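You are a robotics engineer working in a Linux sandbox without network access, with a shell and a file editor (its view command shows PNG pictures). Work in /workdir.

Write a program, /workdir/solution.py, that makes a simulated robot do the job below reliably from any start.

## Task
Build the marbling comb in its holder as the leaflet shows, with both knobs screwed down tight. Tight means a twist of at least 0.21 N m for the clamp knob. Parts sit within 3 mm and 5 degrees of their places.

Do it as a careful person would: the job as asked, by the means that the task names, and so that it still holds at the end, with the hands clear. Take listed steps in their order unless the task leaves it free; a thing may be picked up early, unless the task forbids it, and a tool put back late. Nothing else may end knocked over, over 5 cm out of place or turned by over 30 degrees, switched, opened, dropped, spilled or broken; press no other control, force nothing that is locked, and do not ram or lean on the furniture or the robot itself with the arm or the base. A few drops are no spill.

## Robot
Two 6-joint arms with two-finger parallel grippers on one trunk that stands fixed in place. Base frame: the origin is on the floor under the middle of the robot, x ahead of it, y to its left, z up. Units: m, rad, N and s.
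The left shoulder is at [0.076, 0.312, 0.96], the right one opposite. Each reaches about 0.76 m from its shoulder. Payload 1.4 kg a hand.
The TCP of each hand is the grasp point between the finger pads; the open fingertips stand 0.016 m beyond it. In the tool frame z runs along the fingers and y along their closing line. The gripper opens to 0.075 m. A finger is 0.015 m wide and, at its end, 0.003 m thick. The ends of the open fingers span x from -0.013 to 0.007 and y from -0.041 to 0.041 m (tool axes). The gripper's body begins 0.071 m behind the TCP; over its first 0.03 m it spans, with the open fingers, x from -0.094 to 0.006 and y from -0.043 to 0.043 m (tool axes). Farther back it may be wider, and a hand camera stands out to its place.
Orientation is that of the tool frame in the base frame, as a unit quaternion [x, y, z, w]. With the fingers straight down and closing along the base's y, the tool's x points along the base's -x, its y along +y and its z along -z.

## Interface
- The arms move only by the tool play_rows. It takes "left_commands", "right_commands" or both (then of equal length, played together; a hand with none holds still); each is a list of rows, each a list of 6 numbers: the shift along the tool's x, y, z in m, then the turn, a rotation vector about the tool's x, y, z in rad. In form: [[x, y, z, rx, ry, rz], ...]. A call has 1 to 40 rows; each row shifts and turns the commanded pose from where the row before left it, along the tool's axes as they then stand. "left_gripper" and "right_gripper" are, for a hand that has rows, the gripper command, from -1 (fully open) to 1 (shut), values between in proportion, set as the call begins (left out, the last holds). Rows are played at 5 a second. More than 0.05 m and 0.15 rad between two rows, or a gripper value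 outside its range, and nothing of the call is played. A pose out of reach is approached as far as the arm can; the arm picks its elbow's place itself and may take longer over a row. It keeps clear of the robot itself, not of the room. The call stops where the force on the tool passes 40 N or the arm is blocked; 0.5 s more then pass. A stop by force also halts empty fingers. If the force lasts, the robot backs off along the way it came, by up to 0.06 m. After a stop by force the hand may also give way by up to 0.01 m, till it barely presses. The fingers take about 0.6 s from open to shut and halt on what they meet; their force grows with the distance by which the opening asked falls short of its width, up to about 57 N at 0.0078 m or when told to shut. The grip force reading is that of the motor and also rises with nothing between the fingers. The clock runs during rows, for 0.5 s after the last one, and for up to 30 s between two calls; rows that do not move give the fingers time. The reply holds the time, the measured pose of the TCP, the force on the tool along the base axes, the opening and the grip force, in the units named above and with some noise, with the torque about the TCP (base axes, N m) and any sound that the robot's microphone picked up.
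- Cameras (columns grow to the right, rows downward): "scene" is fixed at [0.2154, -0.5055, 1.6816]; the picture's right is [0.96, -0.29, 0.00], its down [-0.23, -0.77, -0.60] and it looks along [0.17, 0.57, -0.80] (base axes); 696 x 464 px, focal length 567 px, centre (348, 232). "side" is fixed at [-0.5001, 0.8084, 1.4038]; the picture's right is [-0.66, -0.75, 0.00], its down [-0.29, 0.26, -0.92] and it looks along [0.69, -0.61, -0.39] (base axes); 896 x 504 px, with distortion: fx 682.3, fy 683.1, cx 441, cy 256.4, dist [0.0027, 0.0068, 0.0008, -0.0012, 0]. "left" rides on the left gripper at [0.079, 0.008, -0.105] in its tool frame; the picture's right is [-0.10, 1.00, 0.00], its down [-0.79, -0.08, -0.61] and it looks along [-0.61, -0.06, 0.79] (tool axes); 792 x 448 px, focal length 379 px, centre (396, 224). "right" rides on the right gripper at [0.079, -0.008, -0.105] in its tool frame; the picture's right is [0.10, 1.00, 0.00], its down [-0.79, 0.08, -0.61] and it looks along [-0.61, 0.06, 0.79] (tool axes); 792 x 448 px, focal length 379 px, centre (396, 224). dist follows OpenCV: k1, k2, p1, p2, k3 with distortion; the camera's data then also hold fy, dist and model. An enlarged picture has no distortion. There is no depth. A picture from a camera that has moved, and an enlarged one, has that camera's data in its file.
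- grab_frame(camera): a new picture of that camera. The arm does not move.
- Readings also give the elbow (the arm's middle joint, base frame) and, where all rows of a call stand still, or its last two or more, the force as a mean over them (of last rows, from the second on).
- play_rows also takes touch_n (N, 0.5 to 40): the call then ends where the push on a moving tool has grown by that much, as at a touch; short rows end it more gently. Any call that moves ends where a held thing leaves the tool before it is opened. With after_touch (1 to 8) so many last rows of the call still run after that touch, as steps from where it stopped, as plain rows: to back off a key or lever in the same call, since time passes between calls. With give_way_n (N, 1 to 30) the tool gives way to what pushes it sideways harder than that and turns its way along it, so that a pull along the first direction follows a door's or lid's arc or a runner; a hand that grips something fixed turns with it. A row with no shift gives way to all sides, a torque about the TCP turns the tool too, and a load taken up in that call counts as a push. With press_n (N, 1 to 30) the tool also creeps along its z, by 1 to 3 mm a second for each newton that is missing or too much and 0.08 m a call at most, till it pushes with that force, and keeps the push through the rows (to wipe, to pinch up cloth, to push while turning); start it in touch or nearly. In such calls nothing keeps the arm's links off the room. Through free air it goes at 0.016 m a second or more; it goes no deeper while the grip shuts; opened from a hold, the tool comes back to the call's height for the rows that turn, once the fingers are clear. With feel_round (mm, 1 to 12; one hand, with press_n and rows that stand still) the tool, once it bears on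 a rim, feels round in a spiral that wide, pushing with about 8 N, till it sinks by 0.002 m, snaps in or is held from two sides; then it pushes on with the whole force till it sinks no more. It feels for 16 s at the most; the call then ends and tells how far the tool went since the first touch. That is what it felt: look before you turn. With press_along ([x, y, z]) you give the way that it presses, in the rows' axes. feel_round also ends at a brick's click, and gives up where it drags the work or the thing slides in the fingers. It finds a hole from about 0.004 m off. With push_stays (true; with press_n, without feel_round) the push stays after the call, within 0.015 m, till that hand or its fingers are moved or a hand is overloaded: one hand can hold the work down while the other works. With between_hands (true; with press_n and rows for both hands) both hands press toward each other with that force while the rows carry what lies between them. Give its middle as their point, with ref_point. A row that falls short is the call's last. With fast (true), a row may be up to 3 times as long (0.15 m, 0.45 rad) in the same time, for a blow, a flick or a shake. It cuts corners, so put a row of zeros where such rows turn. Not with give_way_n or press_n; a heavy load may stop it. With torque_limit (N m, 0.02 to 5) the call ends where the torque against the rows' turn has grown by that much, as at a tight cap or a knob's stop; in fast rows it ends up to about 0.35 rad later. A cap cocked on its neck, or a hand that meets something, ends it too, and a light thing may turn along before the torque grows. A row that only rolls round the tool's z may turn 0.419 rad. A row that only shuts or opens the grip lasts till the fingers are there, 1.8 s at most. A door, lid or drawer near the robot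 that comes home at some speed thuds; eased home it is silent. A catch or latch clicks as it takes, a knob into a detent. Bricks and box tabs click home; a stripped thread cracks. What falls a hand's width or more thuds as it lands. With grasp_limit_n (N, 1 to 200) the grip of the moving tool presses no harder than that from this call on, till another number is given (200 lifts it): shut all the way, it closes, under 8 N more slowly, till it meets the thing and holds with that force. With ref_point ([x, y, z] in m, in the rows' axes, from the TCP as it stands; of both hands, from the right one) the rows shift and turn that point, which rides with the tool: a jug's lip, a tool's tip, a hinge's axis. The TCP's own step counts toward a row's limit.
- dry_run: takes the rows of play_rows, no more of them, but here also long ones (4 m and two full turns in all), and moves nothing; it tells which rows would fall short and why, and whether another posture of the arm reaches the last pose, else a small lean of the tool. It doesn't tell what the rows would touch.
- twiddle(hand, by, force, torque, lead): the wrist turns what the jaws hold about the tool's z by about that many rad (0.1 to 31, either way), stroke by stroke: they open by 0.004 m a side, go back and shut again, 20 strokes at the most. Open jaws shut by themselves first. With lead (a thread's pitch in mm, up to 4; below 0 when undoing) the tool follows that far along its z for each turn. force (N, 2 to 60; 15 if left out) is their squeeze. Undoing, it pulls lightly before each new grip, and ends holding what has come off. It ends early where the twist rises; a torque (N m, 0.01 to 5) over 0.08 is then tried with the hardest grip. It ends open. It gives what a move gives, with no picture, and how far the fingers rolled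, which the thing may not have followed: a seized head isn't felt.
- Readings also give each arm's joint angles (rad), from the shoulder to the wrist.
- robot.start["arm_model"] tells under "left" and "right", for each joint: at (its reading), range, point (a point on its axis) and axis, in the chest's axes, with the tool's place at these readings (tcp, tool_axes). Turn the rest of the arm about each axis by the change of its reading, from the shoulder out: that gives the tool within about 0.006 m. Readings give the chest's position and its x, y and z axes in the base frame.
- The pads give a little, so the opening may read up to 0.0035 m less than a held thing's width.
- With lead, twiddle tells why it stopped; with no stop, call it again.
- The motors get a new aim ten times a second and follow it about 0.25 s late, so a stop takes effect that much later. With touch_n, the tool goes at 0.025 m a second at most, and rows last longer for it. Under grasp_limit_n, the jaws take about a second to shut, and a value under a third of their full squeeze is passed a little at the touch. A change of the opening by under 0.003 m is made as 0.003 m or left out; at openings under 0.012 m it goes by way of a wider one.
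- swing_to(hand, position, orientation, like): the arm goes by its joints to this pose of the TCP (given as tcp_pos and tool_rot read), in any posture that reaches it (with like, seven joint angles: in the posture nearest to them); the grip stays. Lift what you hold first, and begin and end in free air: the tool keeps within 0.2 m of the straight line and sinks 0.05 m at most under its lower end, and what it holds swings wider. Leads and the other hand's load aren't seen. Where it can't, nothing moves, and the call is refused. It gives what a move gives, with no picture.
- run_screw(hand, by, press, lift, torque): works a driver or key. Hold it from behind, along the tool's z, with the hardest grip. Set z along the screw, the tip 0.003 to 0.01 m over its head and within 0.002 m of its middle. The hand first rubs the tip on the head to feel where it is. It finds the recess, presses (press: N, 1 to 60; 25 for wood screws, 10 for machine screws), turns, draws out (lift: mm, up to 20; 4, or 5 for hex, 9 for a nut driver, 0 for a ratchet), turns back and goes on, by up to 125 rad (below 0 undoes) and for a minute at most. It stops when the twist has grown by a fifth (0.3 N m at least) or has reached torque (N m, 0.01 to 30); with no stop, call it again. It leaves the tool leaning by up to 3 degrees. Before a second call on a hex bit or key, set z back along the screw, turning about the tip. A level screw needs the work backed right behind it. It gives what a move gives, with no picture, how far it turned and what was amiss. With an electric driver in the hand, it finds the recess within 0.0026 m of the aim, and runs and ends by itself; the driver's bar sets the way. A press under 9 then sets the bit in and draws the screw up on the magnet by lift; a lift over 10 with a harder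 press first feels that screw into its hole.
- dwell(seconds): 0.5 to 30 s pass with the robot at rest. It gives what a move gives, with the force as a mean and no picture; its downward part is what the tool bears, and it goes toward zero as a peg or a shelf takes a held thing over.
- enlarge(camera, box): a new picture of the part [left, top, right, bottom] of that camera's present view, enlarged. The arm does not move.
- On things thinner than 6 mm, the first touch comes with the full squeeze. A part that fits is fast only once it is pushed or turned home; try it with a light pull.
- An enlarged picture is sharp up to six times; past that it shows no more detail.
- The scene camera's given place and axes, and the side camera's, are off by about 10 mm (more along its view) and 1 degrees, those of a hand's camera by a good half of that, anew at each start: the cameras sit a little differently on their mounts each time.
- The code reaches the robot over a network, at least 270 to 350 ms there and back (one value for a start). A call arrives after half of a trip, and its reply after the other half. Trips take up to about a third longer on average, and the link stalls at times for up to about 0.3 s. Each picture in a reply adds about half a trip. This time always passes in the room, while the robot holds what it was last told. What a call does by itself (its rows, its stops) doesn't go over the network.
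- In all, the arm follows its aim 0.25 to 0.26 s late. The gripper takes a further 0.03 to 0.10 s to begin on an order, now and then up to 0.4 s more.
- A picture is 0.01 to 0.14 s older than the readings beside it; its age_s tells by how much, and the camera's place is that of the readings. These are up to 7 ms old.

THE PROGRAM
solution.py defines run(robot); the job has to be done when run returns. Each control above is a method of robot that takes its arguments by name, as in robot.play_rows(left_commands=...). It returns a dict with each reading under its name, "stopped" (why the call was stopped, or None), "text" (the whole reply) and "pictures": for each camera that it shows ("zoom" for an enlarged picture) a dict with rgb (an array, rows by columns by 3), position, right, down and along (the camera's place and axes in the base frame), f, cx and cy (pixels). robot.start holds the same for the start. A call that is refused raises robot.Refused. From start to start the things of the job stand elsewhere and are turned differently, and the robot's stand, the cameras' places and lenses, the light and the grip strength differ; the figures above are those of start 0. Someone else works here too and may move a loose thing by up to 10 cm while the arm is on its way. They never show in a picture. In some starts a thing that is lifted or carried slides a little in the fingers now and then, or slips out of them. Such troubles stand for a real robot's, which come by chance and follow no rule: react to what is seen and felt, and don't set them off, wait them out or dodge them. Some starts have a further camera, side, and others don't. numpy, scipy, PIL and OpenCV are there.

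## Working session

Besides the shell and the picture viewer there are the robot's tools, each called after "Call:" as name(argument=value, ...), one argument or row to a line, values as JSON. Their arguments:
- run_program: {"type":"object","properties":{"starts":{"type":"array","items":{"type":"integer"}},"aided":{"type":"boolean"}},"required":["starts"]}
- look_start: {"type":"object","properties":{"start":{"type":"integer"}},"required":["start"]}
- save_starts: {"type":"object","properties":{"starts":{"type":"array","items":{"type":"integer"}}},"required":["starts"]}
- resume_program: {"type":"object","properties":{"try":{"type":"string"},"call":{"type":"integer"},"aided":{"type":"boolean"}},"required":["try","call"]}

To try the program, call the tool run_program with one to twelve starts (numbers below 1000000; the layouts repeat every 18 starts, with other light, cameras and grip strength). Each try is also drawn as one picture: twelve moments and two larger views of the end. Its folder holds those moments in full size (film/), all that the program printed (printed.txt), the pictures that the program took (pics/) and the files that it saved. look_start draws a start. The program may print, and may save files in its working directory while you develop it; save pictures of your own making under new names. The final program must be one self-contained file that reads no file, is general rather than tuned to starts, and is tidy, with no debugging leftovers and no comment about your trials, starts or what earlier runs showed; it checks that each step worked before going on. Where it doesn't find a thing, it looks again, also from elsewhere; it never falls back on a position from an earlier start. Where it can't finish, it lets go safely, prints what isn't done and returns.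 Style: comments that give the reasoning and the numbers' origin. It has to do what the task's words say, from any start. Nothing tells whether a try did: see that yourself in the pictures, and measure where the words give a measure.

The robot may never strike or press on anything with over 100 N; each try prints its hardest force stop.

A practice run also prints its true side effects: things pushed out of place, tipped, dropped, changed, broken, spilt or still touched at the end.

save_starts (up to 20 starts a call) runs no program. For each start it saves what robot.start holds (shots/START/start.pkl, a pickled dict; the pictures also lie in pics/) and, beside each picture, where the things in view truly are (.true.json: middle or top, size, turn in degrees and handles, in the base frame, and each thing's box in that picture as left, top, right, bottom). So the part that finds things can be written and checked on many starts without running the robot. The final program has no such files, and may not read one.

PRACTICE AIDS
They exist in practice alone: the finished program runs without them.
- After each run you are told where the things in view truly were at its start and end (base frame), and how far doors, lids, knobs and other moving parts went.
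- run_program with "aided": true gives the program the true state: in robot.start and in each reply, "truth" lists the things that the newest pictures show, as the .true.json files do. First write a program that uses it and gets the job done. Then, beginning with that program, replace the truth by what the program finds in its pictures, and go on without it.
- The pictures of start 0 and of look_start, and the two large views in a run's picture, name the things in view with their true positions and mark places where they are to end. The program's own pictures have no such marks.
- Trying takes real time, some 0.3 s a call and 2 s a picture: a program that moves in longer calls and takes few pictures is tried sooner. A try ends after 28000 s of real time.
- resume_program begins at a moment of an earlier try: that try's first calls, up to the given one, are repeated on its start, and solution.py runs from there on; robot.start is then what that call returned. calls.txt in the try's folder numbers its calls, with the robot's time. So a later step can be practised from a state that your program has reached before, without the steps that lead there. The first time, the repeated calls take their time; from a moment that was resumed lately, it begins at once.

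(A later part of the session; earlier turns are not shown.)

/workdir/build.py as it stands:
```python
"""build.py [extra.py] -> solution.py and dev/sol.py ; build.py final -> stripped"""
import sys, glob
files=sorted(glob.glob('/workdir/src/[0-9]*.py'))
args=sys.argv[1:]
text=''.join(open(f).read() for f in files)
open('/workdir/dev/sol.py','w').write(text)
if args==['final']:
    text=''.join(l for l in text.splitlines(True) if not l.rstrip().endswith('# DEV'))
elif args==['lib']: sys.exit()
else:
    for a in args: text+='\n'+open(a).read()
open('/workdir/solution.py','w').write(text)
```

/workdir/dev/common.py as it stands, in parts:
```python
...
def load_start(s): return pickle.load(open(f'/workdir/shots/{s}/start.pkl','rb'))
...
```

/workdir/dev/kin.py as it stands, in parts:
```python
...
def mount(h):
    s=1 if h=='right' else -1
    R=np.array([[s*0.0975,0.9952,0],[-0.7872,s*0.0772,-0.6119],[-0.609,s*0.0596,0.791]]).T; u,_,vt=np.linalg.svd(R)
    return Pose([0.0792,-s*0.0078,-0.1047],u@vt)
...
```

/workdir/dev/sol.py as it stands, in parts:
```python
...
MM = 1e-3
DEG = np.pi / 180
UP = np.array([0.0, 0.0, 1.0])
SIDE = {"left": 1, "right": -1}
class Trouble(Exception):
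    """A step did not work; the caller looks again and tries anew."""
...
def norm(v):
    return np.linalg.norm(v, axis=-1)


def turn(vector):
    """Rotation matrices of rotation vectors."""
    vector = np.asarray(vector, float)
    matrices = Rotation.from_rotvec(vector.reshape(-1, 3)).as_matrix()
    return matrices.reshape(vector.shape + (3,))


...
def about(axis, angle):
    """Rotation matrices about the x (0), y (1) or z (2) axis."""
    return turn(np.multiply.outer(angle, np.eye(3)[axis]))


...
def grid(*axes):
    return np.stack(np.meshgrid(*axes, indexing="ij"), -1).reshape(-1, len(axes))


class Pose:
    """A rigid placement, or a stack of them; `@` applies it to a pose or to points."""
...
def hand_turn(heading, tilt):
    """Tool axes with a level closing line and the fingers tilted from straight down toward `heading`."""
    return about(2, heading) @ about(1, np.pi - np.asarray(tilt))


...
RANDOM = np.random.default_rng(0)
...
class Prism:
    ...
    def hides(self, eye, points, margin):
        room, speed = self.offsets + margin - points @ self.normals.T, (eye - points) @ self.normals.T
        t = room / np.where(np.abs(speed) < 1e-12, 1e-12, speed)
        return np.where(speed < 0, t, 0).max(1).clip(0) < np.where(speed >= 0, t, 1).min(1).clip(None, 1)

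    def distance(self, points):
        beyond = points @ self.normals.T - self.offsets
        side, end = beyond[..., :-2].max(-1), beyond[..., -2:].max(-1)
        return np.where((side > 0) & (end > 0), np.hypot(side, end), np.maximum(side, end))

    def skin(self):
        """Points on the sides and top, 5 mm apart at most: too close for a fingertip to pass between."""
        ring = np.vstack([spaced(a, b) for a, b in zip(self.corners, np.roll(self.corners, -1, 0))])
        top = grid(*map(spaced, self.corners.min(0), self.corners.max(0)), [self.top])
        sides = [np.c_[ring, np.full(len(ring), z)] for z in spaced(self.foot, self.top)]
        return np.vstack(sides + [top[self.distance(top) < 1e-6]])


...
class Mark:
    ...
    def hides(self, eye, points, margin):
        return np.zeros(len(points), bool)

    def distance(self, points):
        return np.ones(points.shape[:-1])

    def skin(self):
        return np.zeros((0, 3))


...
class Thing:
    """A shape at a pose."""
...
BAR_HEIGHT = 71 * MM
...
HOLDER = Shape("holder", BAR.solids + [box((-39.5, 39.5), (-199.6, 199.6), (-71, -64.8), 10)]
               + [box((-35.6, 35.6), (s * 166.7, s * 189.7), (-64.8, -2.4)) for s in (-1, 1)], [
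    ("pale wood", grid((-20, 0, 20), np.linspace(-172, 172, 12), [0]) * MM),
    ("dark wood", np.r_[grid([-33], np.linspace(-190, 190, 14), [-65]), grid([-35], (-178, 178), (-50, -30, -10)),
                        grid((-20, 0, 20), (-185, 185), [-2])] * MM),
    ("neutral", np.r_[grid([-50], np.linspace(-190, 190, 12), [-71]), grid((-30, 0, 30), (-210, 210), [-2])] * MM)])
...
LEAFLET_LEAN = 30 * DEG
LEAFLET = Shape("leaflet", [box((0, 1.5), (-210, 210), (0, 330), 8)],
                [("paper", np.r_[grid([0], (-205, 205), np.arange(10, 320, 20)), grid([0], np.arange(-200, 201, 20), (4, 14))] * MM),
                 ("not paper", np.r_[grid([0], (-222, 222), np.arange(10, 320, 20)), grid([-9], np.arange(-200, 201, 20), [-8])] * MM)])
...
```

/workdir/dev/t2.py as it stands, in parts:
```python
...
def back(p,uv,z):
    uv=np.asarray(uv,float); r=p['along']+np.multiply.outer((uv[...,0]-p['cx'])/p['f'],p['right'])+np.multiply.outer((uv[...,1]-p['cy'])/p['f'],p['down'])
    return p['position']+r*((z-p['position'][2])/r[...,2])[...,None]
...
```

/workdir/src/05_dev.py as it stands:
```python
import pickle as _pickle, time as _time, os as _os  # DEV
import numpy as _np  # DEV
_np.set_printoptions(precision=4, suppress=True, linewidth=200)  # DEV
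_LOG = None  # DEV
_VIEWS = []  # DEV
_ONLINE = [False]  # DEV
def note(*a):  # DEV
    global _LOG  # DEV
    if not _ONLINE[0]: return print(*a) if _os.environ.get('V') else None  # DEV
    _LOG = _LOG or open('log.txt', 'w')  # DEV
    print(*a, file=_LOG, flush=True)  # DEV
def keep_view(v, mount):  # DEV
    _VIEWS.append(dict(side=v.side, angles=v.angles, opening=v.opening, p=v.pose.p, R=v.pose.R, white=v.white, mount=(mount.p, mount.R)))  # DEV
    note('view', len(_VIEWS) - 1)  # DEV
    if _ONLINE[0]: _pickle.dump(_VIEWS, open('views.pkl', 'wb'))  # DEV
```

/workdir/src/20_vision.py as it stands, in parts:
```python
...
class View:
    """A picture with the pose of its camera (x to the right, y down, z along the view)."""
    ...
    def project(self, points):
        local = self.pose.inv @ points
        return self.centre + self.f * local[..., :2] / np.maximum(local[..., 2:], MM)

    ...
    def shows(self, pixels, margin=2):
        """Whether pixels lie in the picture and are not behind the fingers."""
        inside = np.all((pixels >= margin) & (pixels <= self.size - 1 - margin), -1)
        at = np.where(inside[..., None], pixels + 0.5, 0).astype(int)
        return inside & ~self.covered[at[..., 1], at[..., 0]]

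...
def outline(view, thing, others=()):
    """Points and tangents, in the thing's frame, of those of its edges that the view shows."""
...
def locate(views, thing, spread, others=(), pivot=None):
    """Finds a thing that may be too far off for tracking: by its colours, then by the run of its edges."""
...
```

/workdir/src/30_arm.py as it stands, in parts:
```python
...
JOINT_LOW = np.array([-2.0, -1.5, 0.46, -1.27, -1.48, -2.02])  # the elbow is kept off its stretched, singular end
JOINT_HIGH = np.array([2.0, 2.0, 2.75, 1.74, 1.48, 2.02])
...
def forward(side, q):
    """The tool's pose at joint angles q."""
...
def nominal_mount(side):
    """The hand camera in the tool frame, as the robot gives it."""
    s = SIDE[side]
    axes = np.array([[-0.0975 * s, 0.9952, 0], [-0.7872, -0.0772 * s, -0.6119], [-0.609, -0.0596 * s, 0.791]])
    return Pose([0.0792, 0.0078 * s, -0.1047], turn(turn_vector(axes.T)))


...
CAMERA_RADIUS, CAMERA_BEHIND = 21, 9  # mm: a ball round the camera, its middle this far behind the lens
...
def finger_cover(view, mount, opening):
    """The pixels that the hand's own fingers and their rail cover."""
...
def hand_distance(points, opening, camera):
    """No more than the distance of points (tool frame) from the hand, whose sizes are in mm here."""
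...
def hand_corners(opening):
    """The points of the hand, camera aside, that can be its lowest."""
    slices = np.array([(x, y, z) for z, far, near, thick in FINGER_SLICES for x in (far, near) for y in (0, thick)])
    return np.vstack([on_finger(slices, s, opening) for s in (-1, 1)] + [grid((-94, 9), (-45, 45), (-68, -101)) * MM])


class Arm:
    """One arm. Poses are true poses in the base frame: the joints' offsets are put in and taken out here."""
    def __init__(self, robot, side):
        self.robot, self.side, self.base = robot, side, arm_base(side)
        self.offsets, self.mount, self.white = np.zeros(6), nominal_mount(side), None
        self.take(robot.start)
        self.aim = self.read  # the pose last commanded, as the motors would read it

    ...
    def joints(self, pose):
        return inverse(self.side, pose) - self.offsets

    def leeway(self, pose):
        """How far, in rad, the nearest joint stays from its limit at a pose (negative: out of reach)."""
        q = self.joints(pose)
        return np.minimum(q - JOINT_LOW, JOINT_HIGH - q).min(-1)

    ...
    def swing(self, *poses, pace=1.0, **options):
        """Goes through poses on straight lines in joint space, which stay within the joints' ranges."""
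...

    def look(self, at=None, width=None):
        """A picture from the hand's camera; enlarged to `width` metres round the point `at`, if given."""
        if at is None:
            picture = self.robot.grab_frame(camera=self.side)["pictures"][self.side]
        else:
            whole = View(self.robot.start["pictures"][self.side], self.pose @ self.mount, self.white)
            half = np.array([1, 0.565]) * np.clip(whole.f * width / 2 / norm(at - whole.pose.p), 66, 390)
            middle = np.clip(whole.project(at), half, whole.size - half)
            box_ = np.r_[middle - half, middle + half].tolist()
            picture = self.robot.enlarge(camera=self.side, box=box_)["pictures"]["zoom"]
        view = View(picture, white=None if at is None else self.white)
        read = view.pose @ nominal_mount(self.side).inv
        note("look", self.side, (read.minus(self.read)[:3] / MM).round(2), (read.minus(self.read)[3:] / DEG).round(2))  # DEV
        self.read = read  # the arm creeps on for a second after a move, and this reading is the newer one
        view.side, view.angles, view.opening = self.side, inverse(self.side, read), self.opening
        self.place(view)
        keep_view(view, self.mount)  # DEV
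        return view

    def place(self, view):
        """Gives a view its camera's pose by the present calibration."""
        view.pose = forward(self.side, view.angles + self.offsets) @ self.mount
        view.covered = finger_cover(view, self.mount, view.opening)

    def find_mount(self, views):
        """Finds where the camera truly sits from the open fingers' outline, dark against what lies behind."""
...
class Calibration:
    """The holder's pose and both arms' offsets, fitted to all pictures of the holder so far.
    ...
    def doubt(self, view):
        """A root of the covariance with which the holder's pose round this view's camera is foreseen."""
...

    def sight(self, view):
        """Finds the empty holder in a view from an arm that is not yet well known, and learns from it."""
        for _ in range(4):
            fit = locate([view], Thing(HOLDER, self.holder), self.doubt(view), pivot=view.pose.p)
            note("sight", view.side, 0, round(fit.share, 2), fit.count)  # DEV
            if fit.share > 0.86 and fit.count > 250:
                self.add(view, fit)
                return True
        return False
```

```bash
cd /workdir; cat > src/40_bench.py <<'E'


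# ---------------------------------------------------------------- the bench

def spot(side, x, y, z, heading, tilt, roll=0):
    """A tool pose given for the left arm, in m and degrees (heading: toward the middle); mirrored for the right."""
    s = SIDE[side]
    return Pose([x, s * y, z], hand_turn(-s * heading * DEG, tilt * DEG) @ about(2, s * roll * DEG))


def resting(height, lean, count, period=2 * np.pi):
    """Poses over the base frame's origin, at `count` bearings."""
    return [Pose(height * UP, about(2, k * period / count) @ about(1, lean * DEG)) for k in range(count)]


class Bench:
    """What stands on the table, how it is found and how a hand gets past it."""

    def __init__(self, robot):
        self.arms = {side: Arm(robot, side) for side in SIDE}
        self.calibration = Calibration(self.arms)
        self.loose, self.fitted, self.leaflet = [], [], None

    @property
    def holder(self):
        return Thing(HOLDER, self.calibration.holder)

    @property
    def table(self):
        return self.holder.pose.p[2] - BAR_HEIGHT

    def leaflet_at(self, x, y):
        return Thing(LEAFLET, self.holder.pose @ Pose([x, y, 3 * MM - BAR_HEIGHT], about(1, LEAFLET_LEAN)))

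    def things(self, without=()):
        """All that is known. Until the leaflet is found, it is taken to stand all along the holder's back."""
        leaflets = [self.leaflet] if self.leaflet else [self.leaflet_at(0.04, y) for y in (-0.18, 0.18)]
        return [thing for thing in [self.holder] + leaflets + self.fitted + self.loose if thing not in without]

    # ------------------------------------------------------------ keeping clear

    def clearance(self, arm, poses, opening, without=(), load=None, floor=0.0):
        """For a stack of tool poses: how far the hand, and a load in it, stay from the table and all things."""
        camera = arm.mount @ (-CAMERA_BEHIND * MM * UP)
        lowest = np.minimum((poses @ hand_corners(opening))[..., 2].min(-1), (poses @ camera)[..., 2] - CAMERA_RADIUS * MM)
        gaps, things = lowest - self.table + floor, self.things(without)
        cloud = np.vstack([thing.pose @ thing.shape.skin for thing in things])
        middles = poses @ np.array([0, 0, -0.08])
        cloud = cloud[np.all((cloud > middles.min(0) - 0.18) & (cloud < middles.max(0) + 0.18), 1)]
        for k in np.flatnonzero(gaps > 0):
            near = cloud[(cloud[:, 2] > lowest[k] - 0.04) & (norm(cloud - middles[k]) < 0.16)]
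            gaps[k] = hand_distance(poses[k].inv @ near, opening, camera).min(initial=min(gaps[k], 0.04))
        if load:
            points = poses @ (load.pose @ load.shape.skin[::len(load.shape.skin) // 150 + 1])
            gaps = np.minimum(gaps, points[..., 2].min(-1) - self.table)
            for thing in things:
                gaps = np.minimum(gaps, thing.distance(points).min(-1))
        return gaps

    def route(self, arm, start, goal, opening, without=(), load=None):
        """Poses to swing through from start to goal, raised as far as need be; None if there is no clear way."""
        raising = np.array([0, -1, 0, 1, 0, 0])  # lifts the whole arm and keeps the tool's tilt
        first, last = arm.joints(start), arm.joints(goal)
        for up, down in sorted(grid(*[(0, 0.08, 0.17, 0.3, 0.45)] * 2), key=sum):
            corners = np.array([first, first + up * raising, last + down * raising, last])
            corners[1:3] = corners[1:3].clip(JOINT_LOW, JOINT_HIGH)
            legs = [np.linspace(a, b, int(np.abs(b - a).max() / 0.035) + 2) for a, b in zip(corners, corners[1:])]
            poses = forward(arm.side, np.vstack(legs) + arm.offsets)
            gaps = self.clearance(arm, poses, opening, without, load)
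            # The arm cuts corners by up to a centimetre at speed, but less so near a move's ends.
            near_ends = [gaps[k] - 2 * MM + 0.25 * norm(poses.p - poses.p[k]) for k in (0, -1)]
            if np.all(gaps >= np.minimum(15 * MM, np.minimum(*near_ends))):
                return [forward(arm.side, q + arm.offsets) for q in corners[1:][[up > 0, down > 0, True]]]
        return None

    def go(self, arm, goal, opening=None, without=(), **options):
        """Takes a hand through free air to a pose."""
        if arm.leeway(goal) < 0:
            raise Trouble("a pose is out of reach")
        for other in self.arms.values():
            if other is not arm and norm(other.pose.p - self.parked(other).p) > 0.12:
                self.go(other, self.parked(other))
        way = self.route(arm, arm.pose, goal, max(arm.opening, opening or 0), without, arm.load)
        if way is None:
            raise Trouble("no clear way for the " + arm.side + " hand")
        stopped = arm.swing(*way, opening=opening, **options)
        if stopped:
            raise Trouble(f"the {arm.side} hand stopped on its way: {stopped}")

    @staticmethod
    def parked(arm):
        return spot(arm.side, 0.27, 0.43, 1.01, 10, 0)

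    # ------------------------------------------------------------ looking round

    def vantages(self, arm, points, count=500):
        """Random free poses of a hand, and how well its camera sees each of the points from there (0 to 1)."""
        x, y, z, heading, tilt, roll = RANDOM.uniform([0.22, -0.05, 0.9, -60, -10, -40], [0.66, 0.52, 1.03, 100, 50, 40], (8 * count, 6)).T
        s = SIDE[arm.side]
        poses = Pose(np.c_[x, s * y, z], hand_turn(-s * heading * DEG, tilt * DEG) @ about(2, roll * DEG))
        poses = poses[arm.leeway(poses) > 0.2][:count]
        poses = poses[self.clearance(arm, poses, 0.0, floor=-0.09) > 0.03]  # over whatever may stand unknown
        probe = arm.foresee()
        probe.covered, values = finger_cover(probe, arm.mount, 0.0), []
        for pose in poses:
            probe.pose = pose @ arm.mount
            seen = probe.shows(probe.project(points), 20)
            for thing in (self.holder, self.leaflet or self.leaflet_at(0.15, 0)):
                seen[seen] = ~thing.hides(probe.pose.p, points[seen], 4 * MM)
            values.append(seen * np.minimum(1, (0.32 / norm(points - probe.pose.p)) ** 2))
        return poses, np.array(values)

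    def sweep(self, arm, count, near=None, seen=0.0):
        """Yields views that show the arm's half of the table, or the place `near`, from different sides."""
        points = grid(np.arange(0.3, 0.79, 0.03), SIDE[arm.side] * np.arange(-0.09, 0.49, 0.03), [self.table + 0.01])
        points = points[self.holder.distance(points) > 0.005]
        wanted = np.ones(len(points)) if near is None else np.exp(-(norm(points - near) / 0.15) ** 2)
        poses, values = self.vantages(arm, points)
        wanted = wanted / (values.mean(0) + 0.03) ** 0.5  # nooks that few poses show count the more
        for _ in range(count):
            best = (values * wanted).sum(1).argmax()
            wanted = wanted * np.exp(-values[best])
            values[norm(poses.p - poses.p[best]) < 0.09] *= 0.3
            self.go(arm, poses[best], 0.0, hold=1)
            yield arm.look()

    def survey(self):
        """Calibrates both arms on the holder and returns views of the whole table."""
        views = []
        for side, arm in self.arms.items():
            self.go(arm, self.parked(arm), hold=1)
            for x in (0.27, 0.32, 0.37):
                if x > 0.27:  # something dark lay behind the fingers
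                    self.go(arm, spot(side, x, 0.45, 0.95, -20, 0), hold=1)
                views.append(arm.look())
                arm.white = views[-1].white
                if arm.find_mount(views[-1:]):
                    break
            else:
                raise Trouble(f"the {side} camera does not show its fingers")
            for pose in self.sighting_poses(arm):
                if arm.leeway(pose) > 0.1:
                    self.go(arm, pose, 0.0, hold=1)
                    views.append(arm.look())
                    self.calibration.sight(views[-1])
            if len(self.calibration.sightings[side]) < 3:
                raise Trouble(f"the {side} camera does not find the holder")
            for view in self.sweep(arm, 4):
                views.append(view)
                self.calibration.sight(view, 1)
        for view in views:
            self.arms[view.side].place(view)
        return views

    def sighting_poses(self, arm):
        """Postures that tell the six joints' offsets apart. The first ones are safe with the holder unknown."""
        yield spot(arm.side, 0.42, 0.10, 1.0, 10, 24)
        yield spot(arm.side, 0.31, 0.10, 0.96, 12, 35, -30)
        if not self.calibration.sightings[arm.side]:
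            yield spot(arm.side, 0.36, 0.28, 0.97, 20, 35)
        if self.calibration.sightings[arm.side]:
            x, y, _ = self.holder.pose.p * [1, SIDE[arm.side], 1]
            yield spot(arm.side, x - 0.08, y + 0.12, 0.92, 10, 45)
            yield spot(arm.side, x - 0.12, y + 0.22, 0.92, 62, 33, 35)
            yield spot(arm.side, x - 0.12, y + 0.37, 0.93, 34, 45)
E
python - <<'E'
p='/workdir/src/30_arm.py'; s=open(p).read()
s=s.replace("        self.offsets, self.mount, self.white = np.zeros(6), nominal_mount(side), None\n","        self.offsets, self.mount, self.white = np.zeros(6), nominal_mount(side), None\n        self.load = None  # the thing held, in the tool frame\n")
s=s.replace('''    def look(self, at=None, width=None):''','''    def foresee(self):
        """A view that only tells where points would show in a picture taken now."""
        return View(self.robot.start["pictures"][self.side], self.pose @ self.mount, self.white)

    def look(self, at=None, width=None):''')
s=s.replace('''            whole = View(self.robot.start["pictures"][self.side], self.pose @ self.mount, self.white)
''','''            whole = self.foresee()
''')
s=s.replace('''    def sight(self, view):''','''    def sight(self, view, tries=4):''').replace("        for _ in range(4):\n            fit = locate","        for _ in range(tries):\n            fit = locate")
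s=s.replace('''            fit = locate([view], Thing(HOLDER, self.holder), self.doubt(view), pivot=view.pose.p)''','''            if self.sightings[view.side] and len(outline(view, Thing(HOLDER, self.holder))[0]) < 250:
                break
            fit = locate([view], Thing(HOLDER, self.holder), self.doubt(view), pivot=view.pose.p)''')
open(p,'w').write(s)
p='/workdir/src/05_dev.py'; s=open(p).read()
s+='''def dump_views(name, views, **more):  # DEV
    _pickle.dump(dict(views=[dict(side=v.side, p=v.pose.p, R=v.pose.R, f=v.f, c=v.centre, white=v.white, covered=_np.packbits(v.covered), rgb=v.rgb) for v in views], **more), open(name, 'wb'))  # DEV
'''
open(p,'w').write(s)
E
cat > dev/e7.py <<'E'

def run(robot):
    _ONLINE[0]=True
    b=Bench(robot); views=b.survey(); cal=b.calibration
    print({h:len(v) for h,v in cal.sightings.items()},len(views))
    dump_views('survey.pkl',views,x=cal.x,arms={h:(a.offsets,a.mount.p,a.mount.R,a.white) for h,a in b.arms.items()})
E
python build.py dev/e7.py; cd dev; cat > fake.py <<'E'
"""a kinematic stand-in for the robot, to catch errors before a real try"""
from sv import *
class Fake:
    Refused=RuntimeError
    def __init__(s,start=0):
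        s.start=load_start(start); s.r=dict(s.start); s.r['stopped']=None; s.T={h:Pose(s.r[h+'_tcp_pos'],Rotation.from_quat(s.r[h+'_tool_rot']).as_matrix()) for h in SIDE}; s.log=[]
    def play_rows(s,**k):
        for h in SIDE:
            for row in k.get(h+'_commands',()):
                assert norm(np.array(row[:3]))<=.05*(3 if k.get('fast') else 1) and norm(np.array(row[3:]))<=.15*(3 if k.get('fast') else 1),row
                s.T[h]=s.T[h]@Pose(row[:3],turn(row[3:])); s.r['clock']+=.2
            if h+'_gripper' in k: s.r[h+'_opening']=(1-k[h+'_gripper'])*.0375
            s.r[h+'_tcp_pos']=s.T[h].p; s.r[h+'_tool_rot']=Rotation.from_matrix(s.T[h].R.copy()).as_quat()
        s.r['clock']+=.85; return dict(s.r)
    def grab_frame(s,camera):
        C=s.T[camera]@nominal_mount(camera); p=dict(s.start['pictures'][camera]); p.update(position=C.p,right=C.R[:,0],down=C.R[:,1],along=C.R[:,2]); s.log.append((camera,s.T[camera])); return dict(pictures={camera:p})
E
cat > t24.py <<'E'
from fake import *
import time,sol
r=Fake(); b=Bench(r)
def sight(v,t=4): b.calibration.sightings[v.side].append(0)
b.calibration.sight=sight; t0=time.time(); b.survey(); print(time.time()-t0,r.r['clock'])
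for h,T in r.log: print(h,T.p.round(2),T.R[:,2].round(2))
E
python t24.py
```

```text
1.078735589981079 52.65000000000016
left [0.27 0.43 1.01] [ 0. -0. -1.]
left [0.42 0.1  1.  ] [ 0.4  -0.07 -0.91]
left [0.31 0.1  0.96] [ 0.56 -0.12 -0.82]
left [0.52 0.12 0.92] [ 0.7  -0.12 -0.71]
left [0.48 0.22 0.92] [ 0.26 -0.48 -0.84]
left [0.48 0.37 0.93] [ 0.59 -0.4  -0.71]
left [0.4  0.36 0.9 ] [ 0.09 -0.15 -0.98]
left [0.25 0.18 0.93] [ 0.27 -0.04 -0.96]
left [0.55 0.27 0.9 ] [ 0.18 -0.43 -0.89]
left [0.46 0.48 0.92] [ 0.14 -0.13 -0.98]
right [ 0.27 -0.43  1.01] [ 0.  0. -1.]
right [ 0.42 -0.1   1.  ] [ 0.4   0.07 -0.91]
right [ 0.31 -0.1   0.96] [ 0.56  0.12 -0.82]
right [ 0.52 -0.12  0.92] [ 0.7   0.12 -0.71]
right [ 0.48 -0.22  0.92] [ 0.26  0.48 -0.84]
right [ 0.48 -0.37  0.93] [ 0.59  0.4  -0.71]
right [ 0.4  -0.35  0.91] [ 0.04 -0.01 -1.  ]
right [ 0.49 -0.39  0.91] [ 0.1   0.28 -0.96]
right [ 0.23 -0.1   0.94] [ 0.35 -0.28 -0.9 ]
right [ 0.34 -0.19  0.9 ] [ 0.42 -0.17 -0.89]
```

Call:
run_program(
  starts=[18,19,20,21,22,23,24,25,26],
)

```text
start 18: the program ran to its end; ended at 75 s after 42 calls; force stops 0; side effects: none; picture: runs/011_start18/film.png
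truly, at the start (base frame, m): thin pin middle [0.361, 0.326, 0.774], turned 105.0 degrees; thick pin middle [0.371, 0.288, 0.774], turned 105.0 degrees; thin pin middle [0.4, 0.337, 0.774], turned 105.0 degrees; guide peg middle [0.594, 0.235, 0.751], turned 132.0 degrees; thick pin middle [0.439, 0.348, 0.774], turned 105.0 degrees; thin pin middle [0.449, 0.309, 0.774], turned 105.0 degrees; thick pin middle [0.477, 0.358, 0.774], turned 105.0 degrees; thin pin middle [0.487, 0.319, 0.774], turned 105.0 degrees; thick pin middle [0.478, -0.228, 0.774], turned 96.0 degrees; thin pin middle [0.484, -0.267, 0.774], turned 96.0 degrees; guide peg middle [0.37, -0.21, 0.746], turned -20.0 degrees; thick pin middle [0.523, -0.265, 0.774], turned 96.0 degrees; thin pin middle [0.559, -0.22, 0.774], turned 96.0 degrees; thick pin middle [0.563, -0.261, 0.774], turned 96.0 degrees; thin pin middle [0.6, -0.217, 0.774], turned 96.0 degrees; cork strip middle [0.464, -0.007, 0.754], turned -98.0 degrees
truly, at the end (base frame, m): thin pin middle [0.361, 0.326, 0.774], turned 105.0 degrees; thick pin middle [0.371, 0.288, 0.774], turned 105.0 degrees; thin pin middle [0.4, 0.337, 0.774], turned 105.0 degrees; guide peg middle [0.594, 0.235, 0.751], turned 132.0 degrees; thick pin middle [0.439, 0.348, 0.774], turned 105.0 degrees; thin pin middle [0.449, 0.309, 0.774], turned 105.0 degrees; thick pin middle [0.477, 0.358, 0.774], turned 105.0 degrees; thin pin middle [0.487, 0.319, 0.774], turned 105.0 degrees; thick pin middle [0.478, -0.228, 0.774], turned 96.0 degrees; thin pin middle [0.484, -0.267, 0.774], turned 96.0 degrees; guide peg middle [0.37, -0.21, 0.746], turned -20.0 degrees; thick pin middle [0.523, -0.265, 0.774], turned 96.0 degrees; thin pin middle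 [0.559, -0.22, 0.774], turned 96.0 degrees; thick pin middle [0.563, -0.261, 0.774], turned 96.0 degrees; thin pin middle [0.6, -0.217, 0.774], turned 96.0 degrees; cork strip middle [0.464, -0.007, 0.754], turned -98.0 degrees
{'left': 8, 'right': 6} 20

start 19: the program ran to its end; ended at 76 s after 41 calls; force stops 0; side effects: none; picture: runs/011_start19/film.png
truly, at the start (base frame, m): thin pin middle [0.478, 0.35, 0.774], turned 85.0 degrees; thick pin middle [0.474, 0.31, 0.774], turned 85.0 degrees; thin pin middle [0.518, 0.346, 0.774], turned 85.0 degrees; guide peg middle [0.477, 0.409, 0.746], turned 66.0 degrees; thick pin middle [0.559, 0.343, 0.774], turned 85.0 degrees; thin pin middle [0.554, 0.303, 0.774], turned 85.0 degrees; thick pin middle [0.597, 0.339, 0.774], turned 85.0 degrees; thin pin middle [0.594, 0.299, 0.774], turned 85.0 degrees; thick pin middle [0.432, -0.198, 0.774], turned 79.0 degrees; thin pin middle [0.426, -0.236, 0.774], turned 79.0 degrees; guide peg middle [0.373, 0.009, 0.746], turned 62.0 degrees; thick pin middle [0.464, -0.246, 0.774], turned 79.0 degrees; thin pin middle [0.512, -0.213, 0.774], turned 79.0 degrees; thick pin middle [0.503, -0.254, 0.774], turned 79.0 degrees; thin pin middle [0.552, -0.222, 0.774], turned 79.0 degrees; cork strip middle [0.526, 0.084, 0.754], turned -93.0 degrees
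truly, at the end (base frame, m): thin pin middle [0.478, 0.35, 0.774], turned 85.0 degrees; thick pin middle [0.474, 0.31, 0.774], turned 85.0 degrees; thin pin middle [0.518, 0.346, 0.774], turned 85.0 degrees; guide peg middle [0.477, 0.409, 0.746], turned 66.0 degrees; thick pin middle [0.559, 0.343, 0.774], turned 85.0 degrees; thin pin middle [0.554, 0.303, 0.774], turned 85.0 degrees; thick pin middle [0.597, 0.339, 0.774], turned 85.0 degrees; thin pin middle [0.594, 0.299, 0.774], turned 85.0 degrees; thick pin middle [0.432, -0.198, 0.774], turned 79.0 degrees; thin pin middle [0.426, -0.236, 0.774], turned 79.0 degrees; guide peg middle [0.373, 0.009, 0.746], turned 62.0 degrees; thick pin middle [0.464, -0.246, 0.774], turned 79.0 degrees; thin pin middle [0.512, -0.213, 0.774], turned 79.0 degrees; thick pin middle [0.503, -0.254, 0.774], turned 79.0 degrees; thin pin middle [0.552, -0.222, 0.774], turned 79.0 degrees; cork strip middle [0.526, 0.084, 0.754], turned -93.0 degrees
{'left': 7, 'right': 6} 20

start 20: the program ran to its end; ended at 75 s after 42 calls; force stops 0; side effects: none; picture: runs/011_start20/film.png
truly, at the start (base frame, m): thin pin middle [0.481, 0.295, 0.774], turned 67.0 degrees; thick pin middle [0.466, 0.258, 0.774], turned 67.0 degrees; thin pin middle [0.518, 0.28, 0.774], turned 67.0 degrees; guide peg middle [0.503, -0.067, 0.746], turned 113.0 degrees; thick pin middle [0.557, 0.264, 0.774], turned 67.0 degrees; thin pin middle [0.54, 0.227, 0.774], turned 67.0 degrees; thick pin middle [0.592, 0.249, 0.774], turned 67.0 degrees; thin pin middle [0.577, 0.212, 0.774], turned 67.0 degrees; thick pin middle [0.485, -0.317, 0.774], turned 100.0 degrees; thin pin middle [0.493, -0.355, 0.774], turned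 100.0 degrees; guide peg middle [0.714, -0.304, 0.746], turned -160.0 degrees; thick pin middle [0.532, -0.35, 0.774], turned 100.0 degrees; thin pin middle [0.565, -0.302, 0.774], turned 100.0 degrees; thick pin middle [0.571, -0.343, 0.774], turned 100.0 degrees; thin pin middle [0.605, -0.296, 0.774], turned 100.0 degrees; cork strip middle [0.438, -0.031, 0.754], turned -85.0 degrees
truly, at the end (base frame, m): thin pin middle [0.481, 0.295, 0.774], turned 67.0 degrees; thick pin middle [0.466, 0.258, 0.774], turned 67.0 degrees; thin pin middle [0.518, 0.28, 0.774], turned 67.0 degrees; guide peg middle [0.503, -0.067, 0.746], turned 113.0 degrees; thick pin middle [0.557, 0.264, 0.774], turned 67.0 degrees; thin pin middle [0.54, 0.227, 0.774], turned 67.0 degrees; thick pin middle [0.592, 0.249, 0.774], turned 67.0 degrees; thin pin middle [0.577, 0.212, 0.774], turned 67.0 degrees; thick pin middle [0.485, -0.317, 0.774], turned 100.0 degrees; thin pin middle [0.493, -0.355, 0.774], turned 100.0 degrees; guide peg middle [0.714, -0.304, 0.746], turned -160.0 degrees; thick pin middle [0.532, -0.35, 0.774], turned 100.0 degrees; thin pin middle [0.565, -0.302, 0.774], turned 100.0 degrees; thick pin middle [0.571, -0.343, 0.774], turned 100.0 degrees; thin pin middle [0.605, -0.296, 0.774], turned 100.0 degrees; cork strip middle [0.438, -0.031, 0.754], turned -85.0 degrees
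{'left': 6, 'right': 7} 20

start 21: the program crashed; ended at 0 s after 0 calls; force stops 0; side effects: none; picture: runs/011_start21/film.png
truly, at the start (base frame, m): thin pin middle [0.406, 0.364, 0.774], turned 91.0 degrees; thick pin middle [0.406, 0.324, 0.774], turned 91.0 degrees; thin pin middle [0.446, 0.365, 0.774], turned 91.0 degrees; guide peg middle [0.56, 0.07, 0.746], turned -96.0 degrees; thick pin middle [0.487, 0.366, 0.774], turned 91.0 degrees; thin pin middle [0.486, 0.325, 0.774], turned 91.0 degrees; thick pin middle [0.526, 0.366, 0.774], turned 91.0 degrees; thin pin middle [0.526, 0.326, 0.774], turned 91.0 degrees; thick pin middle [0.437, -0.203, 0.774], turned 93.0 degrees; thin pin middle [0.44, -0.242, 0.774], turned 93.0 degrees; guide peg middle [0.446, -0.292, 0.746], turned -109.0 degrees; thick pin middle [0.48, -0.242, 0.774], turned 93.0 degrees; thin pin middle [0.518, -0.198, 0.774], turned 93.0 degrees; thick pin middle [0.52, -0.24, 0.774], turned 93.0 degrees; thin pin middle [0.558, -0.196, 0.774], turned 93.0 degrees; cork strip middle [0.483, 0.071, 0.754], turned -87.0 degrees
truly, at the end (base frame, m): thin pin middle [0.406, 0.364, 0.774], turned 91.0 degrees; thick pin middle [0.406, 0.324, 0.774], turned 91.0 degrees; thin pin middle [0.446, 0.365, 0.774], turned 91.0 degrees; guide peg middle [0.56, 0.07, 0.746], turned -96.0 degrees; thick pin middle [0.487, 0.366, 0.774], turned 91.0 degrees; thin pin middle [0.486, 0.325, 0.774], turned 91.0 degrees; thick pin middle [0.526, 0.366, 0.774], turned 91.0 degrees; thin pin middle [0.526, 0.326, 0.774], turned 91.0 degrees; thick pin middle [0.437, -0.203, 0.774], turned 93.0 degrees; thin pin middle [0.44, -0.242, 0.774], turned 93.0 degrees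; guide peg middle [0.446, -0.292, 0.746], turned -109.0 degrees; thick pin middle [0.48, -0.242, 0.774], turned 93.0 degrees; thin pin middle [0.518, -0.198, 0.774], turned 93.0 degrees; thick pin middle [0.52, -0.24, 0.774], turned 93.0 degrees; thin pin middle [0.558, -0.196, 0.774], turned 93.0 degrees; cork strip middle [0.483, 0.071, 0.754], turned -87.0 degrees
Traceback (most recent call last):
  File "solution.py", line 1105, in run
    b=Bench(robot); views=b.survey(); cal=b.calibration
                          ~~~~~~~~^^
  File "solution.py", line 1066, in survey
    self.go(arm, self.parked(arm), hold=1)
    ~~~~~~~^^^^^^^^^^^^^^^^^^^^^^^^^^^^^^^
  File "solution.py", line 1017, in go
    self.go(other, self.parked(other))
    ~~~~~~~^^^^^^^^^^^^^^^^^^^^^^^^^^^
  File "solution.py", line 1017, in go
    self.go(other, self.parked(other))
    ~~~~~~~^^^^^^^^^^^^^^^^^^^^^^^^^^^
  File "solution.py", line 1017, in go
    self.go(other, self.parked(other))
    ~~~~~~~^^^^^^^^^^^^^^^^^^^^^^^^^^^
  File "solution.py", line 1016, in go
    if other is not arm and norm(other.pose.p - self.parked(other).p) > 0.12:
                                 ^^^^^^^^^^
  File "solution.py", line 765, in pose
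    return forward(self.side, inverse(self.side, self.read) + self.offsets)
  File "solution.py", line 677, in forward
    return Pose(wrist + R @ WRIST_TO_TCP, R)
  File "solution.py", line 79, in __init__
    self.p, self.R = np.broadcast_to(p, stack + (3,)), np.broadcast_to(R, stack + (3, 3))
                     ~~~~~~~~~~~~~~~^^^^^^^^^^^^^^^^^
RecursionError: maximum recursion depth exceeded

start 22: the program ran to its end; ended at 74 s after 42 calls; force stops 0; side effects: none; picture: runs/011_start22/film.png
truly, at the start (base frame, m): thin pin middle [0.501, 0.266, 0.774], turned 96.0 degrees; thick pin middle [0.505, 0.226, 0.774], turned 96.0 degrees; thin pin middle [0.541, 0.27, 0.774], turned 96.0 degrees; guide peg middle [0.335, 0.05, 0.746], turned 38.0 degrees; thick pin middle [0.581, 0.275, 0.774], turned 96.0 degrees; thin pin middle [0.585, 0.235, 0.774], turned 96.0 degrees; thick pin middle [0.62, 0.279, 0.774], turned 96.0 degrees; thin pin middle [0.624, 0.239, 0.774], turned 96.0 degrees; thick pin middle [0.403, -0.316, 0.774], turned 97.0 degrees; thin pin middle [0.41, -0.355, 0.774], turned 97.0 degrees; guide peg middle [0.353, -0.226, 0.746], turned 105.0 degrees; thick pin middle [0.449, -0.352, 0.774], turned 97.0 degrees; thin pin middle [0.484, -0.305, 0.774], turned 97.0 degrees; thick pin middle [0.489, -0.347, 0.774], turned 97.0 degrees; thin pin middle [0.524, -0.301, 0.774], turned 97.0 degrees; cork strip middle [0.485, -0.042, 0.754], turned -91.0 degrees
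truly, at the end (base frame, m): thin pin middle [0.501, 0.266, 0.774], turned 96.0 degrees; thick pin middle [0.505, 0.226, 0.774], turned 96.0 degrees; thin pin middle [0.541, 0.27, 0.774], turned 96.0 degrees; guide peg middle [0.335, 0.05, 0.746], turned 38.0 degrees; thick pin middle [0.581, 0.275, 0.774], turned 96.0 degrees; thin pin middle [0.585, 0.235, 0.774], turned 96.0 degrees; thick pin middle [0.62, 0.279, 0.774], turned 96.0 degrees; thin pin middle [0.624, 0.239, 0.774], turned 96.0 degrees; thick pin middle [0.403, -0.316, 0.774], turned 97.0 degrees; thin pin middle [0.41, -0.355, 0.774], turned 97.0 degrees; guide peg middle [0.353, -0.226, 0.746], turned 105.0 degrees; thick pin middle [0.449, -0.352, 0.774], turned 97.0 degrees; thin pin middle [0.484, -0.305, 0.774], turned 97.0 degrees; thick pin middle [0.489, -0.347, 0.774], turned 97.0 degrees; thin pin middle [0.524, -0.301, 0.774], turned 97.0 degrees; cork strip middle [0.485, -0.042, 0.754], turned -91.0 degrees
{'left': 6, 'right': 7} 20

start 23: the program ran to its end; ended at 72 s after 41 calls; force stops 0; side effects: none; picture: runs/011_start23/film.png
truly, at the start (base frame, m): thin pin middle [0.395, 0.298, 0.774], turned 52.0 degrees; thick pin middle [0.37, 0.267, 0.774], turned 52.0 degrees; thin pin middle [0.427, 0.274, 0.774], turned 52.0 degrees; guide peg middle [0.512, 0.092, 0.746], turned -116.0 degrees; thick pin middle [0.46, 0.249, 0.774], turned 52.0 degrees; thin pin middle [0.434, 0.218, 0.774], turned 52.0 degrees; thick pin middle [0.49, 0.225, 0.774], turned 52.0 degrees; thin pin middle [0.465, 0.193, 0.774], turned 52.0 degrees; thick pin middle [0.371, -0.232, 0.774], turned 89.0 degrees; thin pin middle [0.372, -0.271, 0.774], turned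 89.0 degrees; guide peg middle [0.607, -0.255, 0.746], turned -50.0 degrees; thick pin middle [0.411, -0.274, 0.774], turned 89.0 degrees; thin pin middle [0.452, -0.232, 0.774], turned 89.0 degrees; thick pin middle [0.451, -0.274, 0.774], turned 89.0 degrees; thin pin middle [0.493, -0.234, 0.774], turned 89.0 degrees; cork strip middle [0.437, -0.013, 0.754], turned -90.0 degrees
truly, at the end (base frame, m): thin pin middle [0.395, 0.298, 0.774], turned 52.0 degrees; thick pin middle [0.37, 0.267, 0.774], turned 52.0 degrees; thin pin middle [0.427, 0.274, 0.774], turned 52.0 degrees; guide peg middle [0.512, 0.092, 0.746], turned -116.0 degrees; thick pin middle [0.46, 0.249, 0.774], turned 52.0 degrees; thin pin middle [0.434, 0.218, 0.774], turned 52.0 degrees; thick pin middle [0.49, 0.225, 0.774], turned 52.0 degrees; thin pin middle [0.465, 0.193, 0.774], turned 52.0 degrees; thick pin middle [0.371, -0.232, 0.774], turned 89.0 degrees; thin pin middle [0.372, -0.271, 0.774], turned 89.0 degrees; guide peg middle [0.607, -0.255, 0.746], turned -50.0 degrees; thick pin middle [0.411, -0.274, 0.774], turned 89.0 degrees; thin pin middle [0.452, -0.232, 0.774], turned 89.0 degrees; thick pin middle [0.451, -0.274, 0.774], turned 89.0 degrees; thin pin middle [0.493, -0.234, 0.774], turned 89.0 degrees; cork strip middle [0.437, -0.013, 0.754], turned -90.0 degrees
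{'left': 6, 'right': 8} 20

start 24: the program ran to its end; ended at 72 s after 41 calls; force stops 0; side effects: none; picture: runs/011_start24/film.png
truly, at the start (base frame, m): thin pin middle [0.435, 0.274, 0.774], turned 90.0 degrees; thick pin middle [0.435, 0.234, 0.774], turned 90.0 degrees; thin pin middle [0.475, 0.274, 0.774], turned 90.0 degrees; guide peg middle [0.555, -0.065, 0.746], turned 122.0 degrees; thick pin middle [0.516, 0.275, 0.774], turned 90.0 degrees; thin pin middle [0.515, 0.234, 0.774], turned 90.0 degrees; thick pin middle [0.555, 0.274, 0.774], turned 90.0 degrees; thin pin middle [0.555, 0.234, 0.774], turned 90.0 degrees; thick pin middle [0.434, -0.275, 0.774], turned 90.0 degrees; thin pin middle [0.435, -0.314, 0.774], turned 90.0 degrees; guide peg middle [0.677, -0.329, 0.746], turned 32.0 degrees; thick pin middle [0.475, -0.316, 0.774], turned 90.0 degrees; thin pin middle [0.516, -0.274, 0.774], turned 90.0 degrees; thick pin middle [0.515, -0.316, 0.774], turned 90.0 degrees; thin pin middle [0.556, -0.275, 0.774], turned 90.0 degrees; cork strip middle [0.508, -0.02, 0.754], turned -90.0 degrees
truly, at the end (base frame, m): thin pin middle [0.435, 0.274, 0.774], turned 90.0 degrees; thick pin middle [0.435, 0.234, 0.774], turned 90.0 degrees; thin pin middle [0.475, 0.274, 0.774], turned 90.0 degrees; guide peg middle [0.555, -0.065, 0.746], turned 122.0 degrees; thick pin middle [0.516, 0.275, 0.774], turned 90.0 degrees; thin pin middle [0.515, 0.234, 0.774], turned 90.0 degrees; thick pin middle [0.555, 0.274, 0.774], turned 90.0 degrees; thin pin middle [0.555, 0.234, 0.774], turned 90.0 degrees; thick pin middle [0.434, -0.275, 0.774], turned 90.0 degrees; thin pin middle [0.435, -0.314, 0.774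], turned 90.0 degrees; guide peg middle [0.677, -0.329, 0.746], turned 32.0 degrees; thick pin middle [0.475, -0.316, 0.774], turned 90.0 degrees; thin pin middle [0.516, -0.274, 0.774], turned 90.0 degrees; thick pin middle [0.515, -0.316, 0.774], turned 90.0 degrees; thin pin middle [0.556, -0.275, 0.774], turned 90.0 degrees; cork strip middle [0.508, -0.02, 0.754], turned -90.0 degrees
{'left': 8, 'right': 6} 20

start 25: the program ran to its end; ended at 76 s after 41 calls; force stops 0; side effects: none; picture: runs/011_start25/film.png
truly, at the start (base frame, m): thin pin middle [0.344, 0.284, 0.774], turned 94.0 degrees; thick pin middle [0.347, 0.244, 0.774], turned 94.0 degrees; thin pin middle [0.384, 0.286, 0.774], turned 94.0 degrees; guide peg middle [0.563, 0.323, 0.746], turned -158.0 degrees; thick pin middle [0.425, 0.29, 0.774], turned 94.0 degrees; thin pin middle [0.427, 0.249, 0.774], turned 94.0 degrees; thick pin middle [0.464, 0.291, 0.774], turned 94.0 degrees; thin pin middle [0.466, 0.251, 0.774], turned 94.0 degrees; thick pin middle [0.437, -0.191, 0.774], turned 77.0 degrees; thin pin middle [0.429, -0.23, 0.774], turned 77.0 degrees; guide peg middle [0.305, 0.035, 0.746], turned 137.0 degrees; thick pin middle [0.467, -0.241, 0.774], turned 77.0 degrees; thin pin middle [0.516, -0.208, 0.774], turned 77.0 degrees; thick pin middle [0.506, -0.249, 0.774], turned 77.0 degrees; thin pin middle [0.556, -0.218, 0.774], turned 77.0 degrees; cork strip middle [0.461, 0.017, 0.754], turned -95.0 degrees
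truly, at the end (base frame, m): thin pin middle [0.344, 0.284, 0.774], turned 94.0 degrees; thick pin middle [0.347, 0.244, 0.774], turned 94.0 degrees; thin pin middle [0.384, 0.286, 0.774], turned 94.0 degrees; guide peg middle [0.563, 0.323, 0.746], turned -158.0 degrees; thick pin middle [0.425, 0.29, 0.774], turned 94.0 degrees; thin pin middle [0.427, 0.249, 0.774], turned 94.0 degrees; thick pin middle [0.464, 0.291, 0.774], turned 94.0 degrees; thin pin middle [0.466, 0.251, 0.774], turned 94.0 degrees; thick pin middle [0.437, -0.191, 0.774], turned 77.0 degrees; thin pin middle [0.429, -0.23, 0.774], turned 77.0 degrees; guide peg middle [0.305, 0.035, 0.746], turned 137.0 degrees; thick pin middle [0.467, -0.241, 0.774], turned 77.0 degrees; thin pin middle [0.516, -0.208, 0.774], turned 77.0 degrees; thick pin middle [0.506, -0.249, 0.774], turned 77.0 degrees; thin pin middle [0.556, -0.218, 0.774], turned 77.0 degrees; cork strip middle [0.461, 0.017, 0.754], turned -95.0 degrees
{'left': 7, 'right': 7} 20

start 26: the program ran to its end; ended at 74 s after 42 calls; force stops 0; side effects: none; picture: runs/011_start26/film.png
truly, at the start (base frame, m): thin pin middle [0.403, 0.379, 0.774], turned 95.0 degrees; thick pin middle [0.406, 0.339, 0.774], turned 95.0 degrees; thin pin middle [0.442, 0.383, 0.774], turned 95.0 degrees; guide peg middle [0.577, 0.456, 0.746], turned -91.0 degrees; thick pin middle [0.483, 0.387, 0.774], turned 95.0 degrees; thin pin middle [0.486, 0.346, 0.774], turned 95.0 degrees; thick pin middle [0.522, 0.389, 0.774], turned 95.0 degrees; thin pin middle [0.525, 0.35, 0.774], turned 95.0 degrees; thick pin middle [0.368, -0.182, 0.774], turned 108.0 degrees; thin pin middle [0.381, -0.219, 0.774],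 turned 108.0 degrees; guide peg middle [0.652, -0.064, 0.746], turned 117.0 degrees; thick pin middle [0.419, -0.208, 0.774], turned 108.0 degrees; thin pin middle [0.445, -0.156, 0.774], turned 108.0 degrees; thick pin middle [0.457, -0.196, 0.774], turned 108.0 degrees; thin pin middle [0.484, -0.145, 0.774], turned 108.0 degrees; cork strip middle [0.473, 0.06, 0.754], turned -84.0 degrees
truly, at the end (base frame, m): thin pin middle [0.403, 0.379, 0.774], turned 95.0 degrees; thick pin middle [0.406, 0.339, 0.774], turned 95.0 degrees; thin pin middle [0.442, 0.383, 0.774], turned 95.0 degrees; guide peg middle [0.577, 0.456, 0.746], turned -91.0 degrees; thick pin middle [0.483, 0.387, 0.774], turned 95.0 degrees; thin pin middle [0.486, 0.346, 0.774], turned 95.0 degrees; thick pin middle [0.522, 0.389, 0.774], turned 95.0 degrees; thin pin middle [0.525, 0.35, 0.774], turned 95.0 degrees; thick pin middle [0.368, -0.182, 0.774], turned 108.0 degrees; thin pin middle [0.381, -0.219, 0.774], turned 108.0 degrees; guide peg middle [0.652, -0.064, 0.746], turned 117.0 degrees; thick pin middle [0.419, -0.208, 0.774], turned 108.0 degrees; thin pin middle [0.445, -0.156, 0.774], turned 108.0 degrees; thick pin middle [0.457, -0.196, 0.774], turned 108.0 degrees; thin pin middle [0.484, -0.145, 0.774], turned 108.0 degrees; cork strip middle [0.473, 0.06, 0.754], turned -84.0 degrees
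{'left': 8, 'right': 7} 20
```

```bash
cd /workdir; python - <<'E'
p='/workdir/src/40_bench.py'; s=open(p).read()
s=s.replace('''        for other in self.arms.values():
            if other is not arm and norm(other.pose.p - self.parked(other).p) > 0.12:
                self.go(other, self.parked(other))
''','''        if self.busy not in (arm, None):  # one hand works at a time; the other waits at its side
            self.park(self.busy)
        self.busy = arm
''')
s=s.replace('''    @staticmethod
    def parked(arm):
        return spot(arm.side, 0.27, 0.43, 1.01, 10, 0)
''','''    def park(self, arm):
        self.go(arm, spot(arm.side, 0.27, 0.43, 1.01, 10, 0), hold=1)
        self.busy = None
''')
s=s.replace("self.loose, self.fitted, self.leaflet = [], [], None","self.loose, self.fitted, self.leaflet, self.busy = [], [], None, None")
s=s.replace('''        views = []
        for side, arm in self.arms.items():
            self.go(arm, self.parked(arm), hold=1)
''','''        views = []
        for arm in self.arms.values():
            self.park(arm)
        for side, arm in self.arms.items():
''')
open(p,'w').write(s)
E
python build.py dev/e7.py; cd dev; python t24.py | head -3
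```

```text
1.0514085292816162 52.85000000000016
left [0.27 0.43 1.01] [ 0. -0. -1.]
left [0.42 0.1  1.  ] [ 0.4  -0.07 -0.91]
```

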